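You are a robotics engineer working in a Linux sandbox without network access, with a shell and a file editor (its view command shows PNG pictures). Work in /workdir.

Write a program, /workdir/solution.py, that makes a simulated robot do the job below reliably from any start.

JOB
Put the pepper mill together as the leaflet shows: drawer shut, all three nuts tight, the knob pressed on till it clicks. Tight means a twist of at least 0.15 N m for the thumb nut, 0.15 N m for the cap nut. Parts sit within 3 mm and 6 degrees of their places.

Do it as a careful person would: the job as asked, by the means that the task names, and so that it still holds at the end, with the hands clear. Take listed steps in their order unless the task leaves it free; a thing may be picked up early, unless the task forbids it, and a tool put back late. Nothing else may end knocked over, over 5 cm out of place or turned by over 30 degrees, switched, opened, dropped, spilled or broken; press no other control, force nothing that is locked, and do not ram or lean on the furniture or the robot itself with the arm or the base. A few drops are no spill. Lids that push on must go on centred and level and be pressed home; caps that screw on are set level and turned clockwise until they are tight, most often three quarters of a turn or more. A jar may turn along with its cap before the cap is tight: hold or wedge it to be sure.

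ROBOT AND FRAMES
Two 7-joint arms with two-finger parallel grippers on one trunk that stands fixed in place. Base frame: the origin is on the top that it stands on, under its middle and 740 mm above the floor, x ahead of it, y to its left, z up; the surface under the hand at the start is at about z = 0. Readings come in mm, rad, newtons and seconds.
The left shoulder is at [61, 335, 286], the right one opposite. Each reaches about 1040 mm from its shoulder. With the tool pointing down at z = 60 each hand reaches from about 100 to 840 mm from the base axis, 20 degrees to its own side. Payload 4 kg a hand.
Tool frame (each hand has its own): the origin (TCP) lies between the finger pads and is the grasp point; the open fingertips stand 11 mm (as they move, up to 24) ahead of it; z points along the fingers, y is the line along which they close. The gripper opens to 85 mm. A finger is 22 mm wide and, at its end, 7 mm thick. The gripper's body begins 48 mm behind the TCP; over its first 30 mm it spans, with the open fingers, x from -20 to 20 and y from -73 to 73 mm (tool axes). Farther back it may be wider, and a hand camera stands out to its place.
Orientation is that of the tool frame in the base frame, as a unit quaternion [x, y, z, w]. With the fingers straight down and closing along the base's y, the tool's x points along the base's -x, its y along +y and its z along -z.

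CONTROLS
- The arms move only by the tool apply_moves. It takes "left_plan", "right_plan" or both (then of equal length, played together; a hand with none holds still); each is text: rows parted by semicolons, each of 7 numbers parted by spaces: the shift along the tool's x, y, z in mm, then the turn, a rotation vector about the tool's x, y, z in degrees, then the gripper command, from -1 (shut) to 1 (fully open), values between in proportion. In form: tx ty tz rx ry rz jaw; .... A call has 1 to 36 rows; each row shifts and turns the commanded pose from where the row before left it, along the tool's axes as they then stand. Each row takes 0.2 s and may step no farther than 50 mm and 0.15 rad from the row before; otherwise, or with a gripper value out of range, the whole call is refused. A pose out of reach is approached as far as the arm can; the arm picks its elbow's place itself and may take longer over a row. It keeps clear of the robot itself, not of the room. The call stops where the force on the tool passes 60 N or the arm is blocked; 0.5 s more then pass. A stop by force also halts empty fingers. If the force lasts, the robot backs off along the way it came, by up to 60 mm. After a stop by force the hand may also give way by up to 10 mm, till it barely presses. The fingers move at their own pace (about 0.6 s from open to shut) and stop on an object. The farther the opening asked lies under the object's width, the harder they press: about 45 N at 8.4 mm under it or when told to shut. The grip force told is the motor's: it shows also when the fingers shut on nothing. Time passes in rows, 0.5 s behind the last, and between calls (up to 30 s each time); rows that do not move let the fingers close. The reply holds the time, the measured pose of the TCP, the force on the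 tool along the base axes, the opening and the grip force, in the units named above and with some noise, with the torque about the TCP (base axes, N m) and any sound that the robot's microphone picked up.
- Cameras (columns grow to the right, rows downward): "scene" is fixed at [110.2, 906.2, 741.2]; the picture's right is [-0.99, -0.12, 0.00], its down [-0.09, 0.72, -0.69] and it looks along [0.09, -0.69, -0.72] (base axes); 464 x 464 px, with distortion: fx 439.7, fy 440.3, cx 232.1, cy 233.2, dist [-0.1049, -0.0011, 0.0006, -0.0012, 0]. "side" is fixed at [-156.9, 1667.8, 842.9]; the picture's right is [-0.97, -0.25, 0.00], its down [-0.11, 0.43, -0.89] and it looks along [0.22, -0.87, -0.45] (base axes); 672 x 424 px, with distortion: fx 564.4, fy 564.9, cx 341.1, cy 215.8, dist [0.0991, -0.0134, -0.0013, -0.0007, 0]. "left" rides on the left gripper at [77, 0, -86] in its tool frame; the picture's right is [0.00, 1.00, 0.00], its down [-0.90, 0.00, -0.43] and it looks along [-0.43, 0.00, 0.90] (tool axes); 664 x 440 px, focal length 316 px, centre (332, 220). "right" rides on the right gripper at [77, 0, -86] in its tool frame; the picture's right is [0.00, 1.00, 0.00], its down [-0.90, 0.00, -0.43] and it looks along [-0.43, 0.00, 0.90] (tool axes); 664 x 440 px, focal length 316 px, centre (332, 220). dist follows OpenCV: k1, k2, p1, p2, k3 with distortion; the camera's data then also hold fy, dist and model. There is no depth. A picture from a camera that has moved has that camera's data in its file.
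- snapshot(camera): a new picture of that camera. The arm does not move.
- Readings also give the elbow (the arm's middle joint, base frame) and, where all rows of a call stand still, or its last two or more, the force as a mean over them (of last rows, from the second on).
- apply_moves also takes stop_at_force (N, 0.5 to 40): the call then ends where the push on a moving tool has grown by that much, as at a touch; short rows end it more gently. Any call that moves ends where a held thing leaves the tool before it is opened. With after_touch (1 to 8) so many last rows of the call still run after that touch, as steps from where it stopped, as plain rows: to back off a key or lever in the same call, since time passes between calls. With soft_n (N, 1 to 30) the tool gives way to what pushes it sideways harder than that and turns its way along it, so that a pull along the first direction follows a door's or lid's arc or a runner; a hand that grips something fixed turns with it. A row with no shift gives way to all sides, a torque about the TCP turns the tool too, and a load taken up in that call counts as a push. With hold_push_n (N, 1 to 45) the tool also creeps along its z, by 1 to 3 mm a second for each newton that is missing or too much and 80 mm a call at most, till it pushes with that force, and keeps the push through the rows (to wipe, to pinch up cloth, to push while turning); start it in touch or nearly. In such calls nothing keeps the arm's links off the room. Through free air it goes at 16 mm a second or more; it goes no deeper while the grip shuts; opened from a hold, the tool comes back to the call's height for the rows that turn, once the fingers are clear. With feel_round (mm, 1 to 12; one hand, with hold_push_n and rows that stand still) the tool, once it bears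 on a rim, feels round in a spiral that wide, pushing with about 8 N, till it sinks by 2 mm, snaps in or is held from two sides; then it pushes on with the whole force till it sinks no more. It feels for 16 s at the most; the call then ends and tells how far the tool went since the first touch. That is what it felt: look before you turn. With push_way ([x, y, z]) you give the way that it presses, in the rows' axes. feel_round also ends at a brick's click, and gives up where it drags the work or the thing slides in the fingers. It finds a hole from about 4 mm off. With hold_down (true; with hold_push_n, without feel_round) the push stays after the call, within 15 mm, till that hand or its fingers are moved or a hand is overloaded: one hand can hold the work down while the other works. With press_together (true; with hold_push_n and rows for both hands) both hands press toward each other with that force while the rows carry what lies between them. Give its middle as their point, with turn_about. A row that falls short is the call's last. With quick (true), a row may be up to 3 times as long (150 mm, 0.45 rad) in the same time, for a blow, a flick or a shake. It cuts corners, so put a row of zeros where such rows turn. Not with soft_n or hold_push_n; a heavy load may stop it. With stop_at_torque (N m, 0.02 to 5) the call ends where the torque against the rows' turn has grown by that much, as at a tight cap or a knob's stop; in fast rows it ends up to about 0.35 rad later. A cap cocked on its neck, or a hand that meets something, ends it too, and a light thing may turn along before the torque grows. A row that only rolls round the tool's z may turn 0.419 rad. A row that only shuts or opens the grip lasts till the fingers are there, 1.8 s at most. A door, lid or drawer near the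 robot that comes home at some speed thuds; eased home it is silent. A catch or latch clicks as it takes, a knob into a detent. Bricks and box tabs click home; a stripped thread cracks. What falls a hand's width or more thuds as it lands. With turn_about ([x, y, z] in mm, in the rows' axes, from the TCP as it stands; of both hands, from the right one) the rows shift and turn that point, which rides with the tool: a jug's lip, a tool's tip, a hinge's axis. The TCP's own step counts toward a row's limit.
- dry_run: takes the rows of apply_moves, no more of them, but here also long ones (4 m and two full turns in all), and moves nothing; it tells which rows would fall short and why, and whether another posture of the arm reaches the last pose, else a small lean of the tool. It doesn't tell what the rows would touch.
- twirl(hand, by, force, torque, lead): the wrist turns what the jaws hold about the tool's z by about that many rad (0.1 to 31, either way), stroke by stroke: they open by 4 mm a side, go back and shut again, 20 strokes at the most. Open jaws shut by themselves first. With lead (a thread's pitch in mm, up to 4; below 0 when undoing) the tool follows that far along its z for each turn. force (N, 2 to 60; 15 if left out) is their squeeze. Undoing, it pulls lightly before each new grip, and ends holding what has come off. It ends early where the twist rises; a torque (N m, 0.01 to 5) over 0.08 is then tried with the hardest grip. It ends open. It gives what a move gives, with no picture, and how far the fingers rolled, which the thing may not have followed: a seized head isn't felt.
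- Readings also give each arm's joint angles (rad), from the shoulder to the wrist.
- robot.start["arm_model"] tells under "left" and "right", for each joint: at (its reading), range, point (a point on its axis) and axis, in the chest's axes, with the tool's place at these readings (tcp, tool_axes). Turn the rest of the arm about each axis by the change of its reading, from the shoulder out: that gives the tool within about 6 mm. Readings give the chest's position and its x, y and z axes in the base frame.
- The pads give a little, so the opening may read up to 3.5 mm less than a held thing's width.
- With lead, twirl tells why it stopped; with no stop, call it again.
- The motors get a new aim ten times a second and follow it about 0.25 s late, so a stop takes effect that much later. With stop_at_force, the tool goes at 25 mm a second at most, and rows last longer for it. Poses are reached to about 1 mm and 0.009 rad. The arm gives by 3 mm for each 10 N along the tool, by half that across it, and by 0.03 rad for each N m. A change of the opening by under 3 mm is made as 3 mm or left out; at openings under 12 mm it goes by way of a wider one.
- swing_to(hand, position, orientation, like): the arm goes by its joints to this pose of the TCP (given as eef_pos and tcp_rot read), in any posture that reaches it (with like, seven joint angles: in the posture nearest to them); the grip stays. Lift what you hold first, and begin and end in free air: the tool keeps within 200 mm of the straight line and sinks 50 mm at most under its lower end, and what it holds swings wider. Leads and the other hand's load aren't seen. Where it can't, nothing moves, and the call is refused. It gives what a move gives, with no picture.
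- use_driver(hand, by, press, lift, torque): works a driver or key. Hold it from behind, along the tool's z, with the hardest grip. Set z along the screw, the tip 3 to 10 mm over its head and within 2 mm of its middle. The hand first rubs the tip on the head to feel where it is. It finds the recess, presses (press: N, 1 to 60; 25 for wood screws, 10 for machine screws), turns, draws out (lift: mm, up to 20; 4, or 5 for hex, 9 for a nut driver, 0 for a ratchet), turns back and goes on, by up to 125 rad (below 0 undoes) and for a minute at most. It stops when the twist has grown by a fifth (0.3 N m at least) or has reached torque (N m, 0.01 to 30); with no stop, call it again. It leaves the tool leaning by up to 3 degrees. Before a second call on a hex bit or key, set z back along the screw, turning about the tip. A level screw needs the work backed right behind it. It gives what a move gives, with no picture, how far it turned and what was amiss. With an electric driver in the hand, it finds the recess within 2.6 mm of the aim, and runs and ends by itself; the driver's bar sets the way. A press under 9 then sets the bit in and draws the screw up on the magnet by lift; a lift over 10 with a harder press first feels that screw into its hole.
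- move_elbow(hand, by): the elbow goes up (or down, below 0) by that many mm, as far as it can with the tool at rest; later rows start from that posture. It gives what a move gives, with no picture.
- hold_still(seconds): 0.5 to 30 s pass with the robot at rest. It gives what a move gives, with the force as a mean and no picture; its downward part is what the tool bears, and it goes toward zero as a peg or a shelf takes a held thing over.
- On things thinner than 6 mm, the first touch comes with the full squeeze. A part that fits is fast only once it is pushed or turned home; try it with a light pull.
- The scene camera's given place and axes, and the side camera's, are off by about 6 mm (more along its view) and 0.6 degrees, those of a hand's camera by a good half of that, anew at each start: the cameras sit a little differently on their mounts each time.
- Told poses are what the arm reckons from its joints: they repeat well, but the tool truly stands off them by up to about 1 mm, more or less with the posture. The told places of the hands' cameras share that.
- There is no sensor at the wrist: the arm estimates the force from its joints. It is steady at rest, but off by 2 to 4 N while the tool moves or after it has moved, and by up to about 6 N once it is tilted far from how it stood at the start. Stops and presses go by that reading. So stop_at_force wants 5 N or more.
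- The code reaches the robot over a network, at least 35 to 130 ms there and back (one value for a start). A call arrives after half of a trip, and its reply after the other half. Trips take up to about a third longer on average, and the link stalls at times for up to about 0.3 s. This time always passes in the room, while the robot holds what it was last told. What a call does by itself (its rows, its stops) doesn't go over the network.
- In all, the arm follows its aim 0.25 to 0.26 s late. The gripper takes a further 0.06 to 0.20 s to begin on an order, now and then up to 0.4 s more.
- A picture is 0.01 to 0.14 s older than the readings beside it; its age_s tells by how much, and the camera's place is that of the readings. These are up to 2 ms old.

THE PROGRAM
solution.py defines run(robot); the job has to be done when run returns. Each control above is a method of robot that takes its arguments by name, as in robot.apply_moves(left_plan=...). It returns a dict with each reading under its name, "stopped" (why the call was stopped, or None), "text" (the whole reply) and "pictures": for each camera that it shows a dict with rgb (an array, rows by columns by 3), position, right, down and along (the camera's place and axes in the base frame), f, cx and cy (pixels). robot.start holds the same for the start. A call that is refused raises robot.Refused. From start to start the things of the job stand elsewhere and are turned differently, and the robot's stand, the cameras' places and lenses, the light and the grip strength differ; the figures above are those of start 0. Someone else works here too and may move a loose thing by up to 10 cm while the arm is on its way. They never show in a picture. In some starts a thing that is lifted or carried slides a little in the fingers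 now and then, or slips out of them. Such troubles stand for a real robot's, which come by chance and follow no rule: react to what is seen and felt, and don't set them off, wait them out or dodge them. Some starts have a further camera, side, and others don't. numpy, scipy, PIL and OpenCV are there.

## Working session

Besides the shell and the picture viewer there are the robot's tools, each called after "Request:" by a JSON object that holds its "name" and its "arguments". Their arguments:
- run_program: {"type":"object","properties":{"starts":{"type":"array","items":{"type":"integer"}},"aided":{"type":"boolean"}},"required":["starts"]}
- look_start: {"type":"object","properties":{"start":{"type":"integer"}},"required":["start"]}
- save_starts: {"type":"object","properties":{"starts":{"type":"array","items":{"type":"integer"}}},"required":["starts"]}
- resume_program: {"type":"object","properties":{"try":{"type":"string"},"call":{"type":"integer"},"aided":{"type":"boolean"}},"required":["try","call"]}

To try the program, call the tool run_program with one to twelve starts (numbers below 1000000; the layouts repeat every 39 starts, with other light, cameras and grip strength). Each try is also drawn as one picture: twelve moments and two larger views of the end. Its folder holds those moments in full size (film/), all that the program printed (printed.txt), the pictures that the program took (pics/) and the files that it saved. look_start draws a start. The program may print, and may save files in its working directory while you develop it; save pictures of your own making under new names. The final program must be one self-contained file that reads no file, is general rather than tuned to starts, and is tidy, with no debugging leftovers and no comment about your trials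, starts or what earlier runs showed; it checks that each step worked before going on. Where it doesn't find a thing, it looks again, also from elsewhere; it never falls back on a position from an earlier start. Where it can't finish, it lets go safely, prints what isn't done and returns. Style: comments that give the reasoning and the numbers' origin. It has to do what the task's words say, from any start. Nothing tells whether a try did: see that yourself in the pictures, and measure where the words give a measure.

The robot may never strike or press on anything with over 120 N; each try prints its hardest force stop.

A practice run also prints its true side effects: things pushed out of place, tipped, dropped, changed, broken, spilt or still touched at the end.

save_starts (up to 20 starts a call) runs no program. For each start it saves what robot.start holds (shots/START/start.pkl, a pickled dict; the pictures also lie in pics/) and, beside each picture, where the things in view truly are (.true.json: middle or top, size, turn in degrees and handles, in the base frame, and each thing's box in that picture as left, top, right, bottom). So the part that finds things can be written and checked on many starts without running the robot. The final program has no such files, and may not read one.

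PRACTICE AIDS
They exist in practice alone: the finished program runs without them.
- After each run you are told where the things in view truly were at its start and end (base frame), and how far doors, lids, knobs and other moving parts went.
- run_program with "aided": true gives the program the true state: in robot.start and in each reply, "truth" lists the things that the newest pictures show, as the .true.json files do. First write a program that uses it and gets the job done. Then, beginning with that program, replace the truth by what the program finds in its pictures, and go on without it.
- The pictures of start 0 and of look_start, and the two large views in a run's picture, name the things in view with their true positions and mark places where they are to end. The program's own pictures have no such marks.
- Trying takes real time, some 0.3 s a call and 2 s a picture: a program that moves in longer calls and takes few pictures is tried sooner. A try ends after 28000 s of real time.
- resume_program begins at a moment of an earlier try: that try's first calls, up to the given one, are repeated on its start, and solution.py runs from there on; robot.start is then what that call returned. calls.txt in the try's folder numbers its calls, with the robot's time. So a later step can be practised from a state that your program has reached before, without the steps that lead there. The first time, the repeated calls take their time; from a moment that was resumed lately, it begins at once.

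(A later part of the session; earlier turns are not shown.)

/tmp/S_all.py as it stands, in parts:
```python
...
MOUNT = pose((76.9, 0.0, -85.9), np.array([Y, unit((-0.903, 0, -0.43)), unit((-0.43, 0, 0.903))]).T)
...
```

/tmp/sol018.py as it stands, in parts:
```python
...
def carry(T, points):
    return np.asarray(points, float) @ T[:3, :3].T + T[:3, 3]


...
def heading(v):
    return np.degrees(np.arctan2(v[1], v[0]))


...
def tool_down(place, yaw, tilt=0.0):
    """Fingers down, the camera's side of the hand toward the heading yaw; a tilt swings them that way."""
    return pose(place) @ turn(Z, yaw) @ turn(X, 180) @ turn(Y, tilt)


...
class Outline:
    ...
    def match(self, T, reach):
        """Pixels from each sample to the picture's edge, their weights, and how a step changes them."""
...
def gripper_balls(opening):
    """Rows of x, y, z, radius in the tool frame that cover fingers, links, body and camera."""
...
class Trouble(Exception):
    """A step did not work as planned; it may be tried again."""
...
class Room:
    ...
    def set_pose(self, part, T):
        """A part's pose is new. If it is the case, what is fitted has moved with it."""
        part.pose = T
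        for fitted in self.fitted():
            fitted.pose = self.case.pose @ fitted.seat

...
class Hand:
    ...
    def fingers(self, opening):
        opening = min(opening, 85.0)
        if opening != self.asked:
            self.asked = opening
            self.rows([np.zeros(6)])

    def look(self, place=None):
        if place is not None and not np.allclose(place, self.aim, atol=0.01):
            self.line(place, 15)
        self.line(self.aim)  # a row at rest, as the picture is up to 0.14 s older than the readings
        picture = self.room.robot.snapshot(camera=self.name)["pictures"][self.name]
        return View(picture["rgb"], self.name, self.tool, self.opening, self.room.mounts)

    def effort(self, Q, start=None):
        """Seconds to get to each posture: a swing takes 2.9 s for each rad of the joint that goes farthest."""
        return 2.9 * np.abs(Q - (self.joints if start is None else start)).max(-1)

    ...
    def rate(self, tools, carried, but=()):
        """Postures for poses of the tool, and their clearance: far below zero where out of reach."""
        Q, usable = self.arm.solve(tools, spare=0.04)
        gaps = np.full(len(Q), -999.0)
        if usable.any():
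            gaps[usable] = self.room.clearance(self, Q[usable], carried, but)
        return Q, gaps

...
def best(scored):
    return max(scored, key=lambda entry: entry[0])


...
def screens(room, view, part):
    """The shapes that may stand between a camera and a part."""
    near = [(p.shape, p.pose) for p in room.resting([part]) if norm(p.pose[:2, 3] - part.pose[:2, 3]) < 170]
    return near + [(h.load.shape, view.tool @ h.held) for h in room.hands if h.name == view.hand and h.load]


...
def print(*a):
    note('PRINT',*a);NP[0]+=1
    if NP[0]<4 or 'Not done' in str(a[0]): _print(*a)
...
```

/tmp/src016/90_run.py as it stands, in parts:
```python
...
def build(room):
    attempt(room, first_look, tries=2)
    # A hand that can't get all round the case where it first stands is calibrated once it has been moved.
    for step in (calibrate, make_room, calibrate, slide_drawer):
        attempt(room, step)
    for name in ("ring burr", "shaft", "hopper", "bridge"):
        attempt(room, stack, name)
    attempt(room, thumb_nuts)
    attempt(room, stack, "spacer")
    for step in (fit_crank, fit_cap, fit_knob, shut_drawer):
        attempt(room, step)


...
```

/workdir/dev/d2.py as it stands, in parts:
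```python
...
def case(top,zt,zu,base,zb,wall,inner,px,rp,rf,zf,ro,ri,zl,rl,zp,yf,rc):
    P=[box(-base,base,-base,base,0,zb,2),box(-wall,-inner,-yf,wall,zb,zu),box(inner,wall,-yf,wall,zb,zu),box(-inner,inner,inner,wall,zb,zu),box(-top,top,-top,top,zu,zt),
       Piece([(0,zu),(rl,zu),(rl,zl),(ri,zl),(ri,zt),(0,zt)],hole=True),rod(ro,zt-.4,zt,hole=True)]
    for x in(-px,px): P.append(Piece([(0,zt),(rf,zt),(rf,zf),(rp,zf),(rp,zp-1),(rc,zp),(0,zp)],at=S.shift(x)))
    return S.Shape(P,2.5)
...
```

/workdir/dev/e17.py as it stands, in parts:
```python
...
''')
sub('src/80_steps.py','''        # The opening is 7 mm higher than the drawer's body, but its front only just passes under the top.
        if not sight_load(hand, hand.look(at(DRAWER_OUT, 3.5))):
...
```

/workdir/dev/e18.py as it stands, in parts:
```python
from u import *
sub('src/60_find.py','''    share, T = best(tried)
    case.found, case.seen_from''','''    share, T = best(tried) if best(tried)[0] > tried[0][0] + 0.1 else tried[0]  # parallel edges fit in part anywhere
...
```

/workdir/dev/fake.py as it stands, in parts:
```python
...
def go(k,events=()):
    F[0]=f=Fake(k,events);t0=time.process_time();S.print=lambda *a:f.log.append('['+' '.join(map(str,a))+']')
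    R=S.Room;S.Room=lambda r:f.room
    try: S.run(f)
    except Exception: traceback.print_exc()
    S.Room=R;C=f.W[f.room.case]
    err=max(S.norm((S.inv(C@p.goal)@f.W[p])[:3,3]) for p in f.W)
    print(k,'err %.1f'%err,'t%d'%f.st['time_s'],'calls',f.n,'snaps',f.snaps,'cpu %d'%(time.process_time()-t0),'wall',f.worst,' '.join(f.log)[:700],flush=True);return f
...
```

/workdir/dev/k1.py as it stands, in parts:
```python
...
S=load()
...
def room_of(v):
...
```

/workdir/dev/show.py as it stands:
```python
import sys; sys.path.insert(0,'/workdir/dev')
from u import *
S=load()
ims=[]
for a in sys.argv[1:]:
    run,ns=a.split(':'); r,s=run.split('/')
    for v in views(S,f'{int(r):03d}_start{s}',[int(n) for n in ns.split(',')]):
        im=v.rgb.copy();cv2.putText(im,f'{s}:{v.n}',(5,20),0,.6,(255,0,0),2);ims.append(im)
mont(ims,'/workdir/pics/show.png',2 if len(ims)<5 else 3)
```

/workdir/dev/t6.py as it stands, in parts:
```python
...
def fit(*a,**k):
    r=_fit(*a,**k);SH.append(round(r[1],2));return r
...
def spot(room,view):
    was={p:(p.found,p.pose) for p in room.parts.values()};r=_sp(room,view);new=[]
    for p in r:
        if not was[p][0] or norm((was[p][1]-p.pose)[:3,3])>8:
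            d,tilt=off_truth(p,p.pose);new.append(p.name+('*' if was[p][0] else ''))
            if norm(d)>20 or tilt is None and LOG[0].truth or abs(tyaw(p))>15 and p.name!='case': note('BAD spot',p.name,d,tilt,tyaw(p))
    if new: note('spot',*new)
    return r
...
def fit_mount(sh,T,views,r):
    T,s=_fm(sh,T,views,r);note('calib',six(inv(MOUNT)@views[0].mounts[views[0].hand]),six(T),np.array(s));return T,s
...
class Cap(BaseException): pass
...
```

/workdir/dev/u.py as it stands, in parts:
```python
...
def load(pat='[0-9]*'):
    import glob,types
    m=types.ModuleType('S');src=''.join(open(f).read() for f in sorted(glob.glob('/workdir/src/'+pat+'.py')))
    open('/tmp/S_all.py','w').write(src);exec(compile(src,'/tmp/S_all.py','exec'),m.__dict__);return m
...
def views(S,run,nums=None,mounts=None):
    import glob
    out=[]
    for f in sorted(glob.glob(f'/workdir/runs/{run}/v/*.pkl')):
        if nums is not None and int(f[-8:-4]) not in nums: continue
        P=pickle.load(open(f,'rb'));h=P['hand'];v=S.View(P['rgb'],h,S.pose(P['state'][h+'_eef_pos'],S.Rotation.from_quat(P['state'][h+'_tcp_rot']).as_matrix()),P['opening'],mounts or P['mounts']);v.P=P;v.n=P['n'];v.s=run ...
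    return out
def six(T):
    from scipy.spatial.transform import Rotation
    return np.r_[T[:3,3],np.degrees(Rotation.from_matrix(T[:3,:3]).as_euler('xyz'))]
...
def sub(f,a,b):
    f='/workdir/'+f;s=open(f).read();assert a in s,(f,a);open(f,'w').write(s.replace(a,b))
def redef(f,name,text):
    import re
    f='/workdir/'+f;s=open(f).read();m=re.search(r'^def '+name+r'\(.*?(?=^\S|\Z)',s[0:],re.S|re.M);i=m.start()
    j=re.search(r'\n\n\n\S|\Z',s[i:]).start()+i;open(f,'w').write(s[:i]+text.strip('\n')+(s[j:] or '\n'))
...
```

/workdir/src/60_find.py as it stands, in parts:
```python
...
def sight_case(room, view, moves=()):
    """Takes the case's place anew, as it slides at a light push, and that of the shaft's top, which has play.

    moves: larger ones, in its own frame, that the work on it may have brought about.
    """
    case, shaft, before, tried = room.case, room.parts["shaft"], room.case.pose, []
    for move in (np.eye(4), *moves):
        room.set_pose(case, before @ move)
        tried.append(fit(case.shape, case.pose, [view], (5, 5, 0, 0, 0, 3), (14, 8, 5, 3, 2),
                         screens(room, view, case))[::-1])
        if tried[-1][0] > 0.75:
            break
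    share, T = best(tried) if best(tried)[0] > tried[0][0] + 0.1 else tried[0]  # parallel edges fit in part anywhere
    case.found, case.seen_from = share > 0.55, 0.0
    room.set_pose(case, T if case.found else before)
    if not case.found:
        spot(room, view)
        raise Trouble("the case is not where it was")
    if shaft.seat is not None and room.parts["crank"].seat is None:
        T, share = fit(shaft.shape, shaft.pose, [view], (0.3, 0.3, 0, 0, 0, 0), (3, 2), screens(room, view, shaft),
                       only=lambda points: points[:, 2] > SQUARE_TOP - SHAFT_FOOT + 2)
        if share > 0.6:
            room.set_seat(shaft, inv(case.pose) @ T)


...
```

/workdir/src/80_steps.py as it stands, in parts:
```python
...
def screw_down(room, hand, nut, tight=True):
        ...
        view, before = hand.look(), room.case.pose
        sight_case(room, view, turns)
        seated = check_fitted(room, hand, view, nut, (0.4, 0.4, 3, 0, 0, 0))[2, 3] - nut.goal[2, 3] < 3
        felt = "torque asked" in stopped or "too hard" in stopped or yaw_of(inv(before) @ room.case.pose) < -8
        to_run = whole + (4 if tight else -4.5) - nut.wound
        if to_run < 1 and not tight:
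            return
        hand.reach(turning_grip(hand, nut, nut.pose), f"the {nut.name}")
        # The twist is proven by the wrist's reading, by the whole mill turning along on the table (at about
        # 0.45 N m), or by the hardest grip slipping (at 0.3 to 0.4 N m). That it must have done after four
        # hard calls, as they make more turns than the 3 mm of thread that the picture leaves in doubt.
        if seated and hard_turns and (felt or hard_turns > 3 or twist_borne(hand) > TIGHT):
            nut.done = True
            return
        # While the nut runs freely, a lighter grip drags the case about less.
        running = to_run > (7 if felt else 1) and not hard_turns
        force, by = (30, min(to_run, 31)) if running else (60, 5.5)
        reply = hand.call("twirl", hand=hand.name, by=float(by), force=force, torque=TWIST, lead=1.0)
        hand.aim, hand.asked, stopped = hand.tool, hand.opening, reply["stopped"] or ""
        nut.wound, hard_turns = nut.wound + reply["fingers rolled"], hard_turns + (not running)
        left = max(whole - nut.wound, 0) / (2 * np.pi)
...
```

Request:
{"name": "resume_program", "arguments": {"try": "018_start135", "call": 397}}

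```text
start 135: the program ran to its end; ended at 1108 s after 120 calls; force stops 0; side effects: none; picture: runs/019_start135/film.png
truly, at the start (base frame, mm): mill case middle [332.0, 197.0, 61.0], turned -94.0 degrees; mill drawer middle [304.0, 486.0, 20.0], turned -61.0 degrees; ring burr middle [137.0, 143.0, 11.0], turned 48.0 degrees; burr shaft middle [411.0, -20.0, 46.0], turned -106.0 degrees; hopper middle [307.0, -46.0, 15.0], turned 142.0 degrees; bridge bar middle [543.0, 378.0, 5.0], turned -91.0 degrees; spacer sleeve middle [389.0, 307.0, 9.0], turned -106.0 degrees; crank middle [305.0, -232.0, 12.0], turned 161.0 degrees; thumb nut middle [189.0, 331.0, 7.0], turned 130.0 degrees; thumb nut middle [462.0, 40.0, 7.0], turned -43.0 degrees; cap nut middle [118.0, 84.0, 10.0], turned -169.0 degrees; wooden knob middle [223.0, 144.0, 15.0], turned -4.0 degrees; leaflet middle [601.0, 93.0, 133.0], turned -88.0 degrees
truly, at the end (base frame, mm): mill case middle [370.0, 207.0, 61.0], turned -99.0 degrees; mill drawer middle [349.0, 210.0, 30.0], turned -99.0 degrees; ring burr middle [370.0, 208.0, 69.0], turned -66.0 degrees; burr shaft middle [370.0, 208.0, 102.0], turned -70.0 degrees; hopper middle [370.0, 209.0, 85.0], turned 178.0 degrees; bridge bar middle [370.0, 208.0, 105.0], turned -99.0 degrees; spacer sleeve middle [389.0, 307.0, 9.0], turned -106.0 degrees; crank middle [305.0, -232.0, 12.0], turned 161.0 degrees; thumb nut middle [378.0, 253.0, 117.0], turned 28.0 degrees; thumb nut middle [363.0, 162.0, 118.0], turned -115.0 degrees; cap nut middle [118.0, 84.0, 10.0], turned -169.0 degrees; wooden knob middle [223.0, 144.0, 15.0], turned -4.0 degrees; leaflet middle [601.0, 93.0, 133.0], turned -88.0 degrees
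open 0.2 2 0.04:STOP1(0.01) 0.07:STOP31(0.00) 0.10:STOP3(0.01) 0.14:-40(0.01)
open 0.0 6 0.04:STOP10(0.02) 0.07:-36(0.00) 0.10:-36(-0.02) 0.14:-36(0.01)
open 0.2 20 0.04:-40(0.02) 0.07:-40(0.02) 0.10:-40(0.03) 0.14:-40(0.02)
shut 21.7 2 0.15:STOP1(-0.03) 0.20:STOP3(-0.04) 0.25:STOP4(-0.08) 0.30:-40(0.13) 0.35:-40(0.14) 0.45:-40(0.15)
shut 21.4 6 0.15:STOP3(0.01) 0.20:STOP4(-0.06) 0.25:-36(0.15) 0.30:-36(0.08) 0.35:-36(0.19) 0.45:-36(0.22)
shut 21.7 20 0.15:STOP4(-0.16) 0.20:STOP5(0.01) 0.25:-40(0.10) 0.30:-40(0.03) 0.35:-40(0.14) 0.45:-40(0.24)
```

```bash
cd /workdir/dev && cat > gf.py <<'E'
import sys,glob,pickle,numpy as np,os,re
out=[]
for d in sorted(glob.glob('/workdir/runs/'+sys.argv[1])):
    if not os.path.exists(d+'/log.txt'): continue
    L=open(d+'/log.txt').read();g={}
    for n,nm in re.findall(r'(\d+) snap \w+\n   # load (thumb nut|cap nut)',L):
        P=pickle.load(open(d+'/v/%04d.pkl'%int(n),'rb'));g.setdefault(P['hand'][0],[]).append(P['state'][P['hand']+'_grasp_force'])
    if g: out.append((min(np.median(x) for x in g.values()),os.path.basename(d),{k:round(float(np.median(x)),1) for k,x in g.items()},' '.join(re.findall(r'# twist (\S+)',L)),len(re.findall('torque asked',L))))
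for o in sorted(out): print(*o[1:])
E
python3 gf.py '01[1-8]_start*'
```

```text
018_start135 {'l': 21.6, 'r': 21.8} 0.07 0.04 0.02 0.07 0.14 0.14 0.07 0.17 0
014_start48 {'l': 21.9, 'r': 22.0}  0
011_start20 {'r': 22.9, 'l': 22.6}  0
018_start132 {'l': 22.8, 'r': 22.9} 0.06 -0.02 0.09 0.16 0.17 0
018_start145 {'l': 23.6, 'r': 23.6} 0.06 0.07 0.09 0.09 0.12 0.08 0.09 0.17 0
013_start39 {'l': 23.8, 'r': 23.9}  0
016_start89 {'r': 24.6, 'l': 24.8} 0.09 0.19 0.15 0.06 0.01 0.0 0.12 0.2 0
018_start141 {'r': 24.9, 'l': 24.8} 0.11 0.08 0.09 0.12 0.15 0.13 0.09 0.06 0.1 0
016_start78 {'l': 24.8, 'r': 24.9} 0.05 0.14 0.16 0.07 0.17 0.11 0.15 0.08 0
013_start37 {'l': 25.6, 'r': 25.5}  0
015_start49 {'r': 25.6}  0
015_start81 {'l': 25.6, 'r': 26.1} 0.02 0.15 0.17 0.12 0.13 0.05 0.11 0.19 0.18 0.12 0.0 0.24 0
015_start77 {'r': 25.8, 'l': 25.6} -0.01 0.12 0.25 0.09 0.08 0.03 0.19 0.0 0.13 0.12 0.14 -0.03 0
016_start87 {'l': 25.9, 'r': 25.9} 0.2 0.1 0.18 0.12 0.12 0.13 0
013_start56 {'r': 26.8}  0
011_start24 {'r': 27.0, 'l': 26.9}  0
011_start32 {'l': 27.9, 'r': 27.6}  0
013_start32 {'l': 27.8, 'r': 27.6}  0
011_start21 {'r': 27.8}  0
014_start53 {'l': 27.8, 'r': 27.8}  0
015_start42 {'l': 27.8, 'r': 28.0}  0
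015_start80 {'r': 27.9, 'l': 27.9} 0.0 0.09 0.13 0.16 0.19 0.07 0.02 0.04 0.07 -0.01 0.09 0.13 0.07 0.18 0
015_start53 {'r': 28.1, 'l': 28.1} 0.16 0.17 0.11 0.31 0.12 0.21 0.2 0.24 0.0 0.22 0
013_start36 {'l': 28.6}  0
015_start68 {'l': 28.9, 'r': 28.6} 0.0 0.1 0.09 0.17 -0.04 0.16 0.1 0.06 -0.06 -0.01 -0.01 0.19 0.3 0
016_start82 {'l': 28.7, 'r': 29.0} 0.04 0.05 0.04 0.04 0.34 0.13 0.29 0
011_start33 {'l': 28.8}  0
013_start43 {'l': 29.1, 'r': 28.9}  0
014_start64 {'r': 29.5, 'l': 29.9}  0
014_start57 {'l': 29.9, 'r': 29.6}  0
018_start130 {'l': 30.7, 'r': 30.5} 0.05 0.04 0.06 0.08 0.14 0.15 0.16 0
014_start62 {'r': 30.7}  0
018_start147 {'l': 31.7, 'r': 31.9} 0.27 0.07 0.25 0.3 0
014_start51 {'l': 33.5}  1
018_start143 {'l': 33.9, 'r': 33.8} 0.25 0.01 0.16 0.31 0
018_start137 {'r': 34.6, 'l': 34.6} 0.13 0.22 0.12 0.09 0.06 0.24 0
016_start66 {'r': 35.1, 'l': 34.6} 0.14 0.12 0.31 0.06 0.06 0.1 0.15 0
015_start85 {'l': 35.5, 'r': 35.7} 0.06 0.18 0.18 0.22 0.28 0.0 0.24 0
014_start46 {'l': 35.6}  0
016_start83 {'l': 35.7} 0.17 0.23 4
013_start35 {'r': 35.8, 'l': 35.8}  1
011_start26 {'l': 35.9, 'r': 35.8}  0
018_start117 {'r': 35.8, 'l': 35.8} 0.18 4
011_start35 {'r': 35.9, 'l': 35.8}  3
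011_start22 {'l': 36.7, 'r': 37.1}  1
014_start58 {'l': 36.8, 'r': 37.0}  0
015_start79 {'l': 37.8, 'r': 37.6} 0.01 0.04 0.14 0.03 0.12 0.07 0.13 0.15 0.08 0.01 0.14 0.1 0.13 0.17 0
011_start17 {'r': 37.9, 'l': 37.7}  1
018_start131 {'l': 37.9, 'r': 37.8} 0.07 0.11 0.17 0.25 0.11 0.27 1
011_start28 {'l': 37.8, 'r': 38.0}  1
014_start41 {'r': 39.4}  0
016_start84 {'l': 40.6, 'r': 40.9}  6
011_start34 {'l': 40.9, 'r': 40.7}  3
015_start70 {'l': 40.8, 'r': 41.0} -0.02 0.2 0.23 0.26 0.02 0.2 0.12 0.23 6
013_start47 {'l': 41.1, 'r': 40.9}  3
013_start34 {'r': 41.0, 'l': 41.0}  0
013_start45 {'r': 41.7, 'l': 41.8}  3
016_start109 {'l': 41.8, 'r': 41.9} 0.2 0.28 0.31 2
013_start60 {'r': 41.8}  3
012_start40 {'l': 42.5}  0
011_start30 {'l': 42.8, 'r': 42.7}  2
016_start86 {'l': 42.7, 'r': 42.7}  6
016_start95 {'r': 42.8, 'l': 42.8} 0.39 4
013_start40 {'r': 42.9}  0
018_start133 {'r': 43.8, 'l': 43.5}  5
016_start88 {'r': 43.5, 'l': 44.0}  6
018_start139 {'l': 43.9, 'r': 43.9} 0.2 4
```

```bash
cd /workdir && sec(){ awk -v a=$2 -v b=$3 '/^[0-9]/{n=$1} n>=a && n<=b && /#/{print n, $0}' runs/018_start$1/log.txt | sed 's/\[0.0, 0.0, 0.0\]//g; s/None//g' | cut -c1-170; echo; }; sec 117 1 150; sec 117 535 560; sec 135 1 30; sec 135 272 340; sec 137 193 218; sec 141 250 275; sec 141 478 500; cd dev; python3 show.py 018/117:67,94,127,546 018/141:489 018/135:279
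```

```text
8    # spot case spacer
8    # spot shaft bridge crank ring burr knob cap nut
8    # ===== calibrate
12    # spot shaft* crank* thumb nut 1 thumb nut 2
16    # spot hopper
19    # spot thumb nut 1*
23    # spot drawer
26    # front [0.72, 0.58, 0.71, 0.62, 0.83, 0.25] 0
38    # calib [-0.88, -3.58, -1.64, -0.27, -0.39, -0.08] [334.39, 337.14, 0.0, -0.05, -0.11, 28.74] [0.83, 0.86, 0.81, 0.83]
38    # ===== make_room
43    # spot shaft*
43    # loose bridge [0.77]  
46    # loose bridge [0.63]  
54    # load bridge False 0.48 0.64 [6.97, 0.27, -17.52] [0.13, 7.06, -0.83] before   after 
60    # loose bridge [0.68]  
67    # SETTLE bridge 0.53 lean 0  
71    # loose crank [0.91]  
74    # loose crank [0.8]  
81    # load crank False 0.4 0.73 [-9.96, 1.18, -14.62] [8.7, 14.01, -0.14] before   after 
87    # loose crank [0.63]  
94    # SETTLE crank 0.44 lean 0  
94    # PRINT make_room: how the crank lies is not to be made out
100    # spot crank
106    # SETTLE crank 0.91 lean 0  
111    # loose case [0.87]  
114    # loose case [0.85]  
121    # load case False 0.27 0.35 [-0.34, -0.16, -0.14] [0.16, 0.38, 0.09] before   after 
127    # loose case [0.35]  
127    # PRINT make_room: the case is not where it was
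131    # spot case
131    # ===== calibrate
144    # calib [-3.68, 0.63, -6.32, -0.06, -0.18, -0.01] [353.32, 209.15, -0.0, -0.05, 0.0, -5.81] [0.92, 0.9, 0.91, 0.88]
144    # ===== slide_drawer
149    # loose drawer [0.83]  

543    # case [0.46, 0.0, 0.58] moved   [0.6, -1.2]
546    # PRINT fit_cap: the case is not where it was
552    # spot case
556    # case [0.74] moved [-0.67, -0.16, -0.09]  [0.6, -1.2]
556    # crank 0.79 -44.62 0 
556    # tip [50.53, -49.47, 149.0] off [1.2, -0.8, 0.0]

8    # spot drawer bridge spacer thumb nut 1
8    # spot case shaft crank hopper ring burr knob thumb nut 2
8    # ===== calibrate
12    # spot cap nut
16    # front [0.83, 0.71, 0.85, 0.7, 0.94, 0.15] 0
28    # calib [-0.32, 2.48, -1.74, 0.04, 0.3, 0.13] [333.02, 197.07, 0.0, -0.01, -0.02, -94.36] [0.89, 0.9, 0.87, 0.87]

275    # case [0.9, 0.53] moved [0.05, -0.02, -0.05]  [0.04, -0.51]
275    # fitted thumb nut 1 0.97 [0.1, -0.04, 0.6, 0.0, 0.0, -0.0] true off [-0.0, -0.0, -0.0] 
279    # loose thumb nut 2 [0.01]  
279    # PRINT thumb_nuts: the thumb nut 2 is not where it was
284    # spot thumb nut 2
289    # case [0.89, 0.79] moved [0.81, 0.22, -0.02]  [-0.17, -0.6]
289    # fitted thumb nut 1 0.95 [-0.17, -0.19, 0.41, 0.0, -0.0, 0.0] true off [-0.0, -0.0, -0.0] 
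296    # loose thumb nut 2 [0.89]  
299    # loose thumb nut 2 [0.11]  
299    # PRINT thumb_nuts: the thumb nut 2 is not where it was
304    # spot thumb nut 2
308    # case [0.93, 1.0] moved [-0.19, -0.99, 0.06]  [-0.01, -0.29]
308    # fitted thumb nut 1 0.96 [0.05, -0.04, -0.22, -0.0, -0.0, 0.0] true off [-0.0, -0.0, -0.0] 
313    # loose thumb nut 2 [0.98]  
316    # loose thumb nut 2 [0.96]  
323    # load thumb nut 2 True 0.9 0.93 [-0.3, -0.09, 0.05] [0.03, -0.2, -0.02] before   after 
329    # loose thumb nut 2 [1.0]  
336    # SETTLE thumb nut 2 0.93 lean 0  

195    # loose bridge [0.95]  
198    # loose bridge [0.93]  
202    # PRINT stack: the fingers did not close on the bridge as they should
209    # spot bridge
217    # SETTLE bridge 0.9 lean 0  

253    # loose thumb nut 2 [0.86]  
256    # loose thumb nut 2 [0.97]  
260    # PRINT thumb_nuts: the fingers did not close on the thumb nut 2 as they should
268    # spot thumb nut 2
274    # SETTLE thumb nut 2 0.86 lean 0  

478    # loose crank [0.99]  
486    # load crank True 0.92 0.93 [-0.11, -0.09, -0.1] [0.01, -0.22, -0.09] before   after 
486    # case [0.88, 0.87] moved [-1.3, 1.93, 0.18]  [-0.13, 0.08]
489    # load crank True 0.91 0.91 [0.05, -0.06, -0.05] [0.02, -0.01, 0.06] before   after 
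489    # spot case
489    # case [0.55, 0.95, 0.0] moved [-1.48, -1.08, -1.63]  [-0.13, 0.08]
489    # PRINT fit_crank: the case is not where it was
494    # load crank True 0.67 0.88 [-0.0, -0.01, 0.21] [0.05, 0.62, 0.06] before   after 
500    # loose crank [0.98]  
```

View /workdir/pics/show.png

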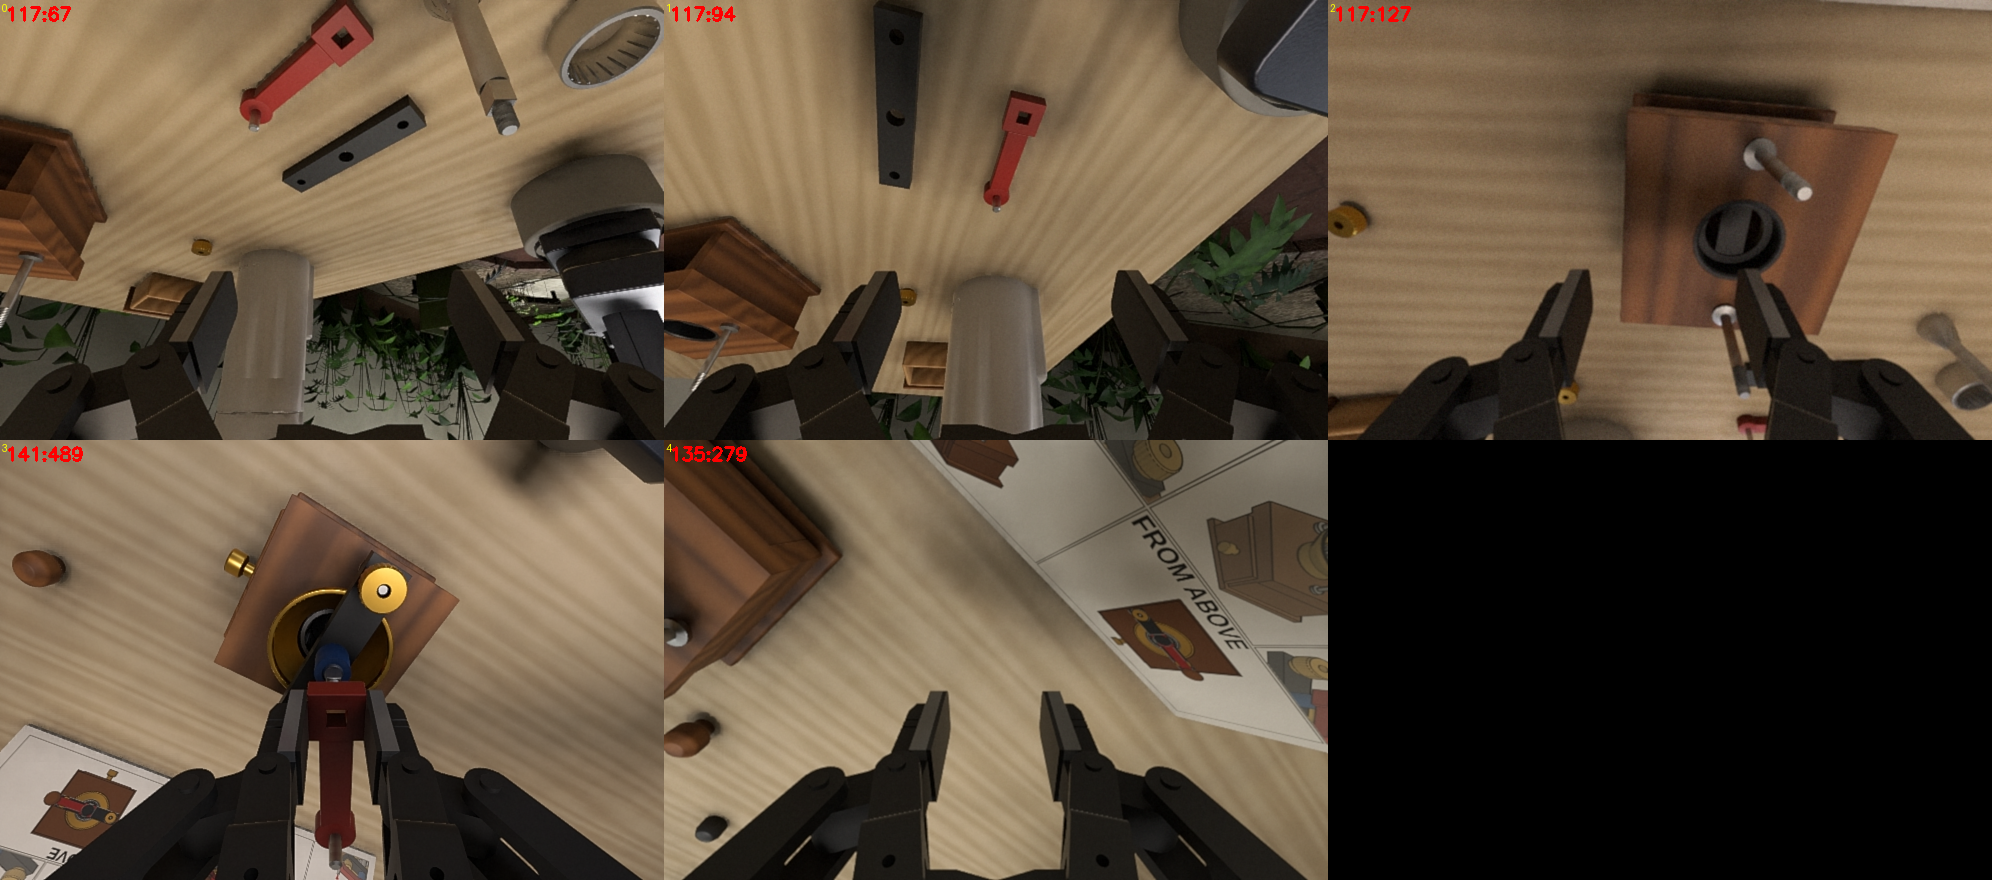

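```bash
cd /workdir/dev && cat > q4.py <<'E'
from k1 import *
import re
for d in sorted(glob.glob('/workdir/runs/01[1-8]_start*')):
    if not os.path.exists(d+'/log.txt'): continue
    n=0;want={}
    for l in open(d+'/log.txt'):
        m=re.match(r'(\d+) snap',l)
        if m: n=int(m[1])
        m=re.match(r' +# case \[([\d.]+)',l)
        if m and float(m[1])<0.69: want[n]=float(m[1])
    if not want: continue
    for v in views(S,os.path.basename(d),set(want)):
        v.s=None;room=room_of(v);c=room.case;b=c.pose;o=[];sc=S.screens(room,v,c)
        for fr,re_ in (((5,5,0,0,0,3),(14,8,5,3,2)),((5,5,0,0,0,3),(5,3,2)),((5,5,0,0,0,3),(3,2)),((5,5,2,0,0,3),(5,3,2))):
            T,s=S.fit(c.shape,b,[v],fr,re_,sc);o.append('%.2f%s'%(s,six(S.inv(b)@T)[[0,1,5]].round(1)))
        print(d[14:],v.n,v.P['stack'][-1],*o)
E
python3 q4.py; cd ..; for f in runs/01[1-8]_start*/log.txt; do awk -v f=${f:5:13} '/===== make_room/{m=1} /===== slide_drawer/{exit} /# calib/{if(m)b++;else a++} /# load/{if(m)l=l " " $3 ($4=="False"||$5=="False"?"!":"")} END{if(a<2)print f,a,b,l}' $f; done
```

```text
013_start39 586 screw_down 0.64[-0.1  0.7  0.3] 0.86[-0.1  0.2 -0.1] 0.86[-0.1  0.2 -0.1] 0.89[-0.3  0.1 -0.1]
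013_start56 131 shut_drawer 0.35[ 2.2 -4.3  0.4] 0.28[ 0.6 -0.6  2.7] 0.28[ 0.7 -0.3  1.1] 0.30[0.1 0.8 3.3]
014_start53 376 set_square 0.61[-1.  -0.9 -1.3] 0.89[ 0.3 -0.2  0.1] 0.89[ 0.2 -0.2  0.1] 0.90[ 0.3 -0.2  0.1]
014_start53 395 sight_work 0.56[-0.9 -0.4 -0.4] 0.85[0.9 0.4 1.2] 0.82[0.9 0.4 1.3] 0.85[1.  0.5 1.2]
014_start53 398 sight_work 0.57[ 0.5 -0.2  0.2] 0.55[ 0.2 -0.3 -0. ] 0.55[ 0.1 -0.3 -0.2] 0.52[ 0.5 -0.8  0.3]
016_start109 752 screw_down 0.56[-0.6 -1.9  1.1] 0.85[-0.3 -0.4  0. ] 0.85[-0.3 -0.4  0. ] 0.84[-0.3 -0.4  0. ]
016_start109 759 screw_down 0.57[-0.3 -1.5  0.8] 0.84[-0.1  0.3  0. ] 0.84[-0.1  0.3  0. ] 0.84[-0.1  0.3  0. ]
016_start109 766 screw_down 0.64[2.3 0.2 0.1] 0.91[-0.2  0.2 -0. ] 0.92[-0.2  0.2 -0. ] 0.90[-0.2  0.2 -0. ]
016_start90 135 shut_drawer 0.36[-0.2 -4.2 -0.9] 0.33[1.4 0.6 1.4] 0.31[0.8 0.3 1.3] 0.32[1.2 0.6 1.4]
018_start117 543 screw_down 0.46[1.2 1.1 1.2] 0.78[ 0.6 -0.1 -0. ] 0.80[ 0.6 -0.1 -0. ] 0.78[ 0.5 -0.1 -0. ]
018_start130 618 look_down 0.67[4.7 0.3 0.1] 0.84[0.2 0.3 0.1] 0.84[0.2 0.3 0.1] 0.84[0.2 0.3 0.1]
018_start130 753 shut_drawer 0.67[-3.2 -1.   0.5] 0.49[ 1.2 -0.9  0.1] 0.47[ 1.  -0.9  0.2] 0.51[0.9 0.7 0.5]
018_start135 616 screw_down 0.56[-2.5 -0.5  0.9] 0.82[-1.  -0.5 -0.1] 0.82[-1.  -0.5 -0.1] 0.82[-1.  -0.5 -0.1]
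018_start141 489 sight_work 0.55[-1.6 -1.  -1.7] 0.89[ 0.  -0.   0.1] 0.89[ 0.  -0.   0.1] 0.90[0.1 0.  0.1]
012_start39/l 1   bridge
013_start39/l 1 1  bridge case
014_start42/l   
016_start78/l 1 1  bridge! crank! case
018_start117/ 1 1  bridge! crank! case!
```

```bash
cd /workdir/dev && cp -r ../src /tmp/src018 && cat > e19.py <<'E'
from u import *
sub('src/60_find.py','''        tried.append(fit(case.shape, case.pose, [view], (5, 5, 0, 0, 0, 3), (14, 8, 5, 3, 2),
                         screens(room, view, case))[::-1])
''','''        # Reaching far, the fit may take the foot's edge for the top's, so a short reach is tried as well.
        tried.append(best(fit(case.shape, case.pose, [view], (5, 5, 0, 0, 0, 3), (*far, 5, 3, 2),
                              screens(room, view, case))[::-1] for far in ((14, 8), ())))
''')
redef('src/60_find.py','calibrate','''
def calibrate_on(room, hand, part):
    """Finds how a camera sits on its hand, if that gets all round the part: seen so, it must stay in one place."""
    x, y, _ = carry(part.pose, part.shape.middle)
    bearing, views = heading((x, y) - hand.arm.shoulder[:2]), []
    tools = [tool_down((x, y, z), bearing + roll) for roll, z in ((-135, 170), (-45, 220), (45, 170), (135, 220))]
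    Q, gaps = hand.rate(tools, gripper_balls(85))
    if gaps.min() < 10:
        return False
    for tool in tools if hand.effort(Q[0]) < hand.effort(Q[-1]) else tools[::-1]:
        hand.go(tool)
        hand.fingers(85)
        views.append(hand.look())
    if part is not room.case:  # so far it has only been seen from afar
        spot(room, views[-1])
    T, shares = fit_mount(part.shape, part.pose, views, (16, 10, 6, 4, 3, 2, 2))
    if len(shares) < 4 or min(shares) < 0.6:
        room.mounts[hand.name], part.found = MOUNT.copy(), False
        raise Trouble(f"the {part.name} did not show in one place from all sides")
    room.set_pose(part, T)
    part.seen_from = 0.0
    return True


def calibrate(room):
    """The case serves best. While a hand can't get round it, a flat part stands in, unless that has failed."""
    for hand in sorted(room.hands, key=lambda h: h.parked):
        hand.calibrated = hand.calibrated or calibrate_on(room, hand, room.case)
        for name in ("bridge", "crank")[room.misses:]:
            if hand.calibrated or calibrate_on(room, hand, room.parts[name]):
                break
''')
sub('src/80_steps.py','''        # The twist is proven by the wrist's reading, by the whole mill turning along on the table (at about
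        # 0.45 N m), or by the hardest grip slipping (at 0.3 to 0.4 N m). That it must have done after four
        # hard calls, as they make more turns than the 3 mm of thread that the picture leaves in doubt.
''','''        # The twist is proven by the wrist's reading, by the whole mill turning along on the table (at about
        # 0.45 N m), or by the hardest grip slipping (at 0.01 N m for each newton, so at 0.22 with half the
        # nominal 45 N). That it must have done after four hard calls, as they make more turns than the 3 mm
        # of thread that the picture leaves in doubt.
''')
sub('src/90_run.py','''    # A hand that can't get all round the case where it first stands is calibrated once it has been moved.
''','''    # A hand that can't get all round the case where it first stands is calibrated on it once it has been moved.
''')
E
python3 e19.py; cd ..; awk 'length>120' src/*.py; python3 dev/fakelog.py 0 t6.py && python3 dev/fake.py 0 5 9 31 && cat > dev/t8.py <<'E'
def slide_drawer(room): raise Cap()
E
cat src/*.py dev/logwrap.py dev/t6.py dev/t8.py > solution.py
```

```text
1383.1977320956375 ['case']
0 err 1.6 t1383 calls 479 snaps 110 cpu 11 wall (16, 61) caseL bridL drawL ringL shafL hoppL bridR thumL thumR15 thumR spacL shafL shafL cranL cap L cranL cranL knobL
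5 err 1.6 t1413 calls 510 snaps 114 cpu 21 wall (14, 167) hoppL drawR drawL ringR shafR hoppL bridL30 bridR thumL thumR spacR15 spacR shafL shafL shafL cranR cap L knobR30 knobL
9 err 1.6 t1305 calls 452 snaps 104 cpu 12 wall (22, 106) bridL drawL drawL ringR shafR hoppR bridL thumL thumL spacL shafR shafR cranL cap R15 cap R knobR
31 err 1.6 t1487 calls 553 snaps 121 cpu 33 wall (27, 420) drawR caseL drawR drawL ringR15 ringL shafL hoppL bridL thumL thumL spacR shafL shafL cranR30 cranL cap R15 cap L cranL knobL knobL
```

Request:
{"name": "run_program", "arguments": {"starts": [117,78,39], "aided": true}}

```text
start 117: the program ran to its end; ended at 197 s after 106 calls; force stops 0; side effects: none; picture: runs/020_start117/film.png
truly, at the start (base frame, mm): mill case middle [334.0, 337.0, 61.0], turned 29.0 degrees; mill drawer middle [101.0, 544.0, 20.0], turned -172.0 degrees; ring burr middle [164.0, -27.0, 11.0], turned -10.0 degrees; burr shaft middle [228.0, 17.0, 46.0], turned -129.0 degrees; hopper middle [219.0, -244.0, 15.0], turned -151.0 degrees; bridge bar middle [396.0, 92.0, 5.0], turned 119.0 degrees; spacer sleeve middle [263.0, 559.0, 9.0], turned 147.0 degrees; crank middle [243.0, 101.0, 12.0], turned 91.0 degrees; thumb nut middle [342.0, 476.0, 7.0], turned -129.0 degrees; thumb nut middle [157.0, 344.0, 7.0], turned -161.0 degrees; cap nut middle [384.0, -95.0, 10.0], turned 74.0 degrees; wooden knob middle [265.0, -163.0, 15.0], turned -7.0 degrees; leaflet middle [565.0, 198.0, 133.0], turned -94.0 degrees
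truly, at the end (base frame, mm): mill case middle [360.0, 180.0, 61.0], turned -1.0 degrees; mill drawer middle [101.0, 544.0, 20.0], turned -172.0 degrees; ring burr middle [164.0, -27.0, 11.0], turned -10.0 degrees; burr shaft middle [228.0, 17.0, 46.0], turned -129.0 degrees; hopper middle [219.0, -244.0, 15.0], turned -151.0 degrees; bridge bar middle [326.0, -126.0, 5.0], turned 120.0 degrees; spacer sleeve middle [263.0, 559.0, 9.0], turned 147.0 degrees; crank middle [243.0, 101.0, 12.0], turned 91.0 degrees; thumb nut middle [342.0, 476.0, 7.0], turned -129.0 degrees; thumb nut middle [157.0, 344.0, 7.0], turned -161.0 degrees; cap nut middle [384.0, -95.0, 10.0], turned 74.0 degrees; wooden knob middle [265.0, -163.0, 15.0], turned -7.0 degrees; leaflet middle [565.0, 198.0, 133.0], turned -94.0 degrees
time cap

start 78: the program ran to its end; ended at 207 s after 108 calls; force stops 0; side effects: none; picture: runs/020_start78/film.png
truly, at the start (base frame, mm): mill case middle [334.0, 337.0, 61.0], turned 29.0 degrees; mill drawer middle [101.0, 544.0, 20.0], turned -172.0 degrees; ring burr middle [164.0, -27.0, 11.0], turned -10.0 degrees; burr shaft middle [228.0, 17.0, 46.0], turned -129.0 degrees; hopper middle [219.0, -244.0, 15.0], turned -151.0 degrees; bridge bar middle [396.0, 92.0, 5.0], turned 119.0 degrees; spacer sleeve middle [263.0, 559.0, 9.0], turned 147.0 degrees; crank middle [243.0, 101.0, 12.0], turned 91.0 degrees; thumb nut middle [342.0, 476.0, 7.0], turned -129.0 degrees; thumb nut middle [157.0, 344.0, 7.0], turned -161.0 degrees; cap nut middle [384.0, -95.0, 10.0], turned 74.0 degrees; wooden knob middle [265.0, -163.0, 15.0], turned -7.0 degrees; leaflet middle [565.0, 198.0, 133.0], turned -94.0 degrees
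truly, at the end (base frame, mm): mill case middle [359.0, 179.0, 61.0], turned -2.0 degrees; mill drawer middle [101.0, 544.0, 20.0], turned -172.0 degrees; ring burr middle [164.0, -27.0, 11.0], turned -10.0 degrees; burr shaft middle [228.0, 17.0, 46.0], turned -129.0 degrees; hopper middle [219.0, -244.0, 15.0], turned -151.0 degrees; bridge bar middle [325.0, -126.0, 5.0], turned 120.0 degrees; spacer sleeve middle [263.0, 559.0, 9.0], turned 147.0 degrees; crank middle [243.0, 101.0, 12.0], turned 91.0 degrees; thumb nut middle [342.0, 476.0, 7.0], turned -129.0 degrees; thumb nut middle [157.0, 344.0, 7.0], turned -161.0 degrees; cap nut middle [384.0, -95.0, 10.0], turned 74.0 degrees; wooden knob middle [265.0, -163.0, 15.0], turned -7.0 degrees; leaflet middle [565.0, 198.0, 133.0], turned -94.0 degrees
time cap

start 39: the program ran to its end; ended at 187 s after 103 calls; force stops 0; side effects: none; picture: runs/020_start39/film.png
truly, at the start (base frame, mm): mill case middle [334.0, 337.0, 61.0], turned 29.0 degrees; mill drawer middle [101.0, 544.0, 20.0], turned -172.0 degrees; ring burr middle [164.0, -27.0, 11.0], turned -10.0 degrees; burr shaft middle [228.0, 17.0, 46.0], turned -129.0 degrees; hopper middle [219.0, -244.0, 15.0], turned -151.0 degrees; bridge bar middle [396.0, 92.0, 5.0], turned 119.0 degrees; spacer sleeve middle [263.0, 559.0, 9.0], turned 147.0 degrees; crank middle [243.0, 101.0, 12.0], turned 91.0 degrees; thumb nut middle [342.0, 476.0, 7.0], turned -129.0 degrees; thumb nut middle [157.0, 344.0, 7.0], turned -161.0 degrees; cap nut middle [384.0, -95.0, 10.0], turned 74.0 degrees; wooden knob middle [265.0, -163.0, 15.0], turned -7.0 degrees; leaflet middle [565.0, 198.0, 133.0], turned -94.0 degrees
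truly, at the end (base frame, mm): mill case middle [360.0, 179.0, 61.0], turned -1.0 degrees; mill drawer middle [101.0, 544.0, 20.0], turned -172.0 degrees; ring burr middle [164.0, -27.0, 11.0], turned -10.0 degrees; burr shaft middle [228.0, 17.0, 46.0], turned -129.0 degrees; hopper middle [219.0, -244.0, 15.0], turned -151.0 degrees; bridge bar middle [125.0, 124.0, 5.0], turned 150.0 degrees; spacer sleeve middle [263.0, 559.0, 9.0], turned 147.0 degrees; crank middle [243.0, 101.0, 12.0], turned 91.0 degrees; thumb nut middle [342.0, 476.0, 7.0], turned -129.0 degrees; thumb nut middle [157.0, 344.0, 7.0], turned -161.0 degrees; cap nut middle [384.0, -95.0, 10.0], turned 74.0 degrees; wooden knob middle [265.0, -163.0, 15.0], turned -7.0 degrees; leaflet middle [565.0, 198.0, 133.0], turned -94.0 degrees
time cap
```

```bash
cd /workdir; for d in runs/020_start*; do echo == $d; grep -E "calib |load|loose|PRINT|SETTLE|=====" $d/log.txt | cut -c1-170; done
```

```text
== runs/020_start117
   # ===== first_look
   # ===== calibrate
   # calib [-0.94, -3.14, -1.8, -0.09, -0.38, -0.18] [334.29, 337.38, -0.0, -0.01, -0.05, 28.86] [0.85, 0.9, 0.84, 0.85]
   # calib [-2.36, 3.07, -5.62, 0.43, -0.45, -0.1] [394.96, 91.64, -0.0, -0.0, 0.0, 119.01] [0.93, 0.95, 0.98, 0.94]
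   # ===== make_room
   # loose bridge [0.96] [-1.1, -0.0, -0.0] 0
   # loose bridge [0.88] [-1.8, 0.6, -0.0] 0
   # load bridge True 0.98 0.98 [-0.22, 0.39, -0.1] [-0.04, 0.1, 0.51] before [-1.5, 0.8, 0.1] 0 after [-2.0, 0.8, 0.2]
   # loose bridge [0.93] [-0.9, 1.0, 0.0] 0
   # loose case [0.86] [0.3, -0.1, -0.5] 0
   # loose case [0.87] [0.3, 0.1, -0.5] 0
   # load case True 0.85 0.85 [0.29, -0.73, 0.11] [-0.18, -0.56, -0.16] before [0.6, 0.5, 0.8] 0 after [0.7, 0.4, 0.7]
   # loose case [0.84] [0.0, 0.1, -0.5] 0
   # ===== calibrate
   # calib [-3.68, 0.36, -6.39, -0.13, -0.18, -0.08] [359.36, 179.82, -0.0, -0.02, 0.01, -1.02] [0.94, 0.94, 0.89, 0.88]
   # ===== slide_drawer
   # PRINT time cap
== runs/020_start39
   # ===== first_look
   # ===== calibrate
   # calib [2.18, -2.68, -3.16, 0.19, 0.01, -0.04] [334.37, 337.08, 0.0, 0.02, -0.03, 28.38] [0.91, 0.95, 0.95, 0.88]
   # calib [0.15, 1.89, 2.97, -0.05, 0.02, 0.03] [395.67, 91.84, 0.0, -0.01, 0.01, 118.98] [0.95, 0.95, 0.98, 0.97]
   # ===== make_room
   # loose bridge [0.96] [0.1, -0.1, 0.0] 0
   # loose bridge [0.92] [-0.1, 0.3, 0.0] 0
   # load bridge True 0.98 0.98 [-0.31, -0.05, -0.04] [-0.02, -0.1, 0.11] before [-0.8, 0.0, -0.6] 0 after [-1.0, 0.2, -0.6]
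   # loose bridge [0.96] [-0.0, 0.8, 0.0] 0
   # loose case [0.92] [0.2, -0.0, -0.5] 0
   # loose case [0.9] [-0.3, 0.1, -0.5] 0
   # load case True 0.89 0.9 [0.81, -1.12, 0.51] [-0.05, -0.9, 0.21] before [-0.2, 0.8, 0.4] 1 after [-0.1, 0.0, -0.1]
   # loose case [0.92] [0.4, 0.2, -0.5] 0
   # ===== calibrate
   # calib [0.14, 1.06, 2.59, -0.22, -0.01, 0.05] [360.33, 178.83, 0.0, -0.08, -0.0, -0.95] [0.92, 0.93, 0.9, 0.86]
   # ===== slide_drawer
   # PRINT time cap
== runs/020_start78
   # ===== first_look
   # ===== calibrate
   # calib [-2.72, 4.79, 4.25, 0.19, 0.1, 0.03] [333.81, 336.99, 0.0, -0.01, 0.03, 28.62] [0.92, 0.94, 0.93, 0.88]
   # calib [1.06, -0.81, -5.98, 0.5, -0.24, -0.02] [395.82, 92.14, -0.0, -0.0, 0.0, 118.45] [0.79, 0.96, 0.93, 0.96]
   # ===== make_room
   # loose bridge [0.97] [-0.6, 0.1, -0.0] 0
   # loose bridge [0.93] [-0.4, 0.2, -0.0] 0
   # load bridge True 0.98 0.98 [-0.06, -0.28, -0.11] [0.05, 0.0, 0.11] before [-0.5, -0.0, 0.3] 0 after [-0.3, 0.2, 0.4]
   # loose bridge [0.92] [-0.2, 0.8, 0.0] 0
   # loose case [0.84] [-0.4, -0.0, -0.5] 0
   # loose case [0.85] [-0.5, 0.0, -0.5] 0
   # load case False 0.17 0.34 [-7.38, 0.05, 5.06] [0.08, 5.0, 4.02] before [6.3, -0.6, -0.4] 0 after [4.2, -0.3, -5.7]
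   # loose case [0.89] [-0.4, 0.3, -0.5] 0
   # ===== calibrate
   # calib [-1.41, -2.87, -6.3, 0.1, 0.27, 0.01] [358.96, 179.37, -0.0, 0.04, -0.02, -2.39] [0.89, 0.89, 0.91, 0.92]
   # ===== slide_drawer
   # PRINT time cap
```

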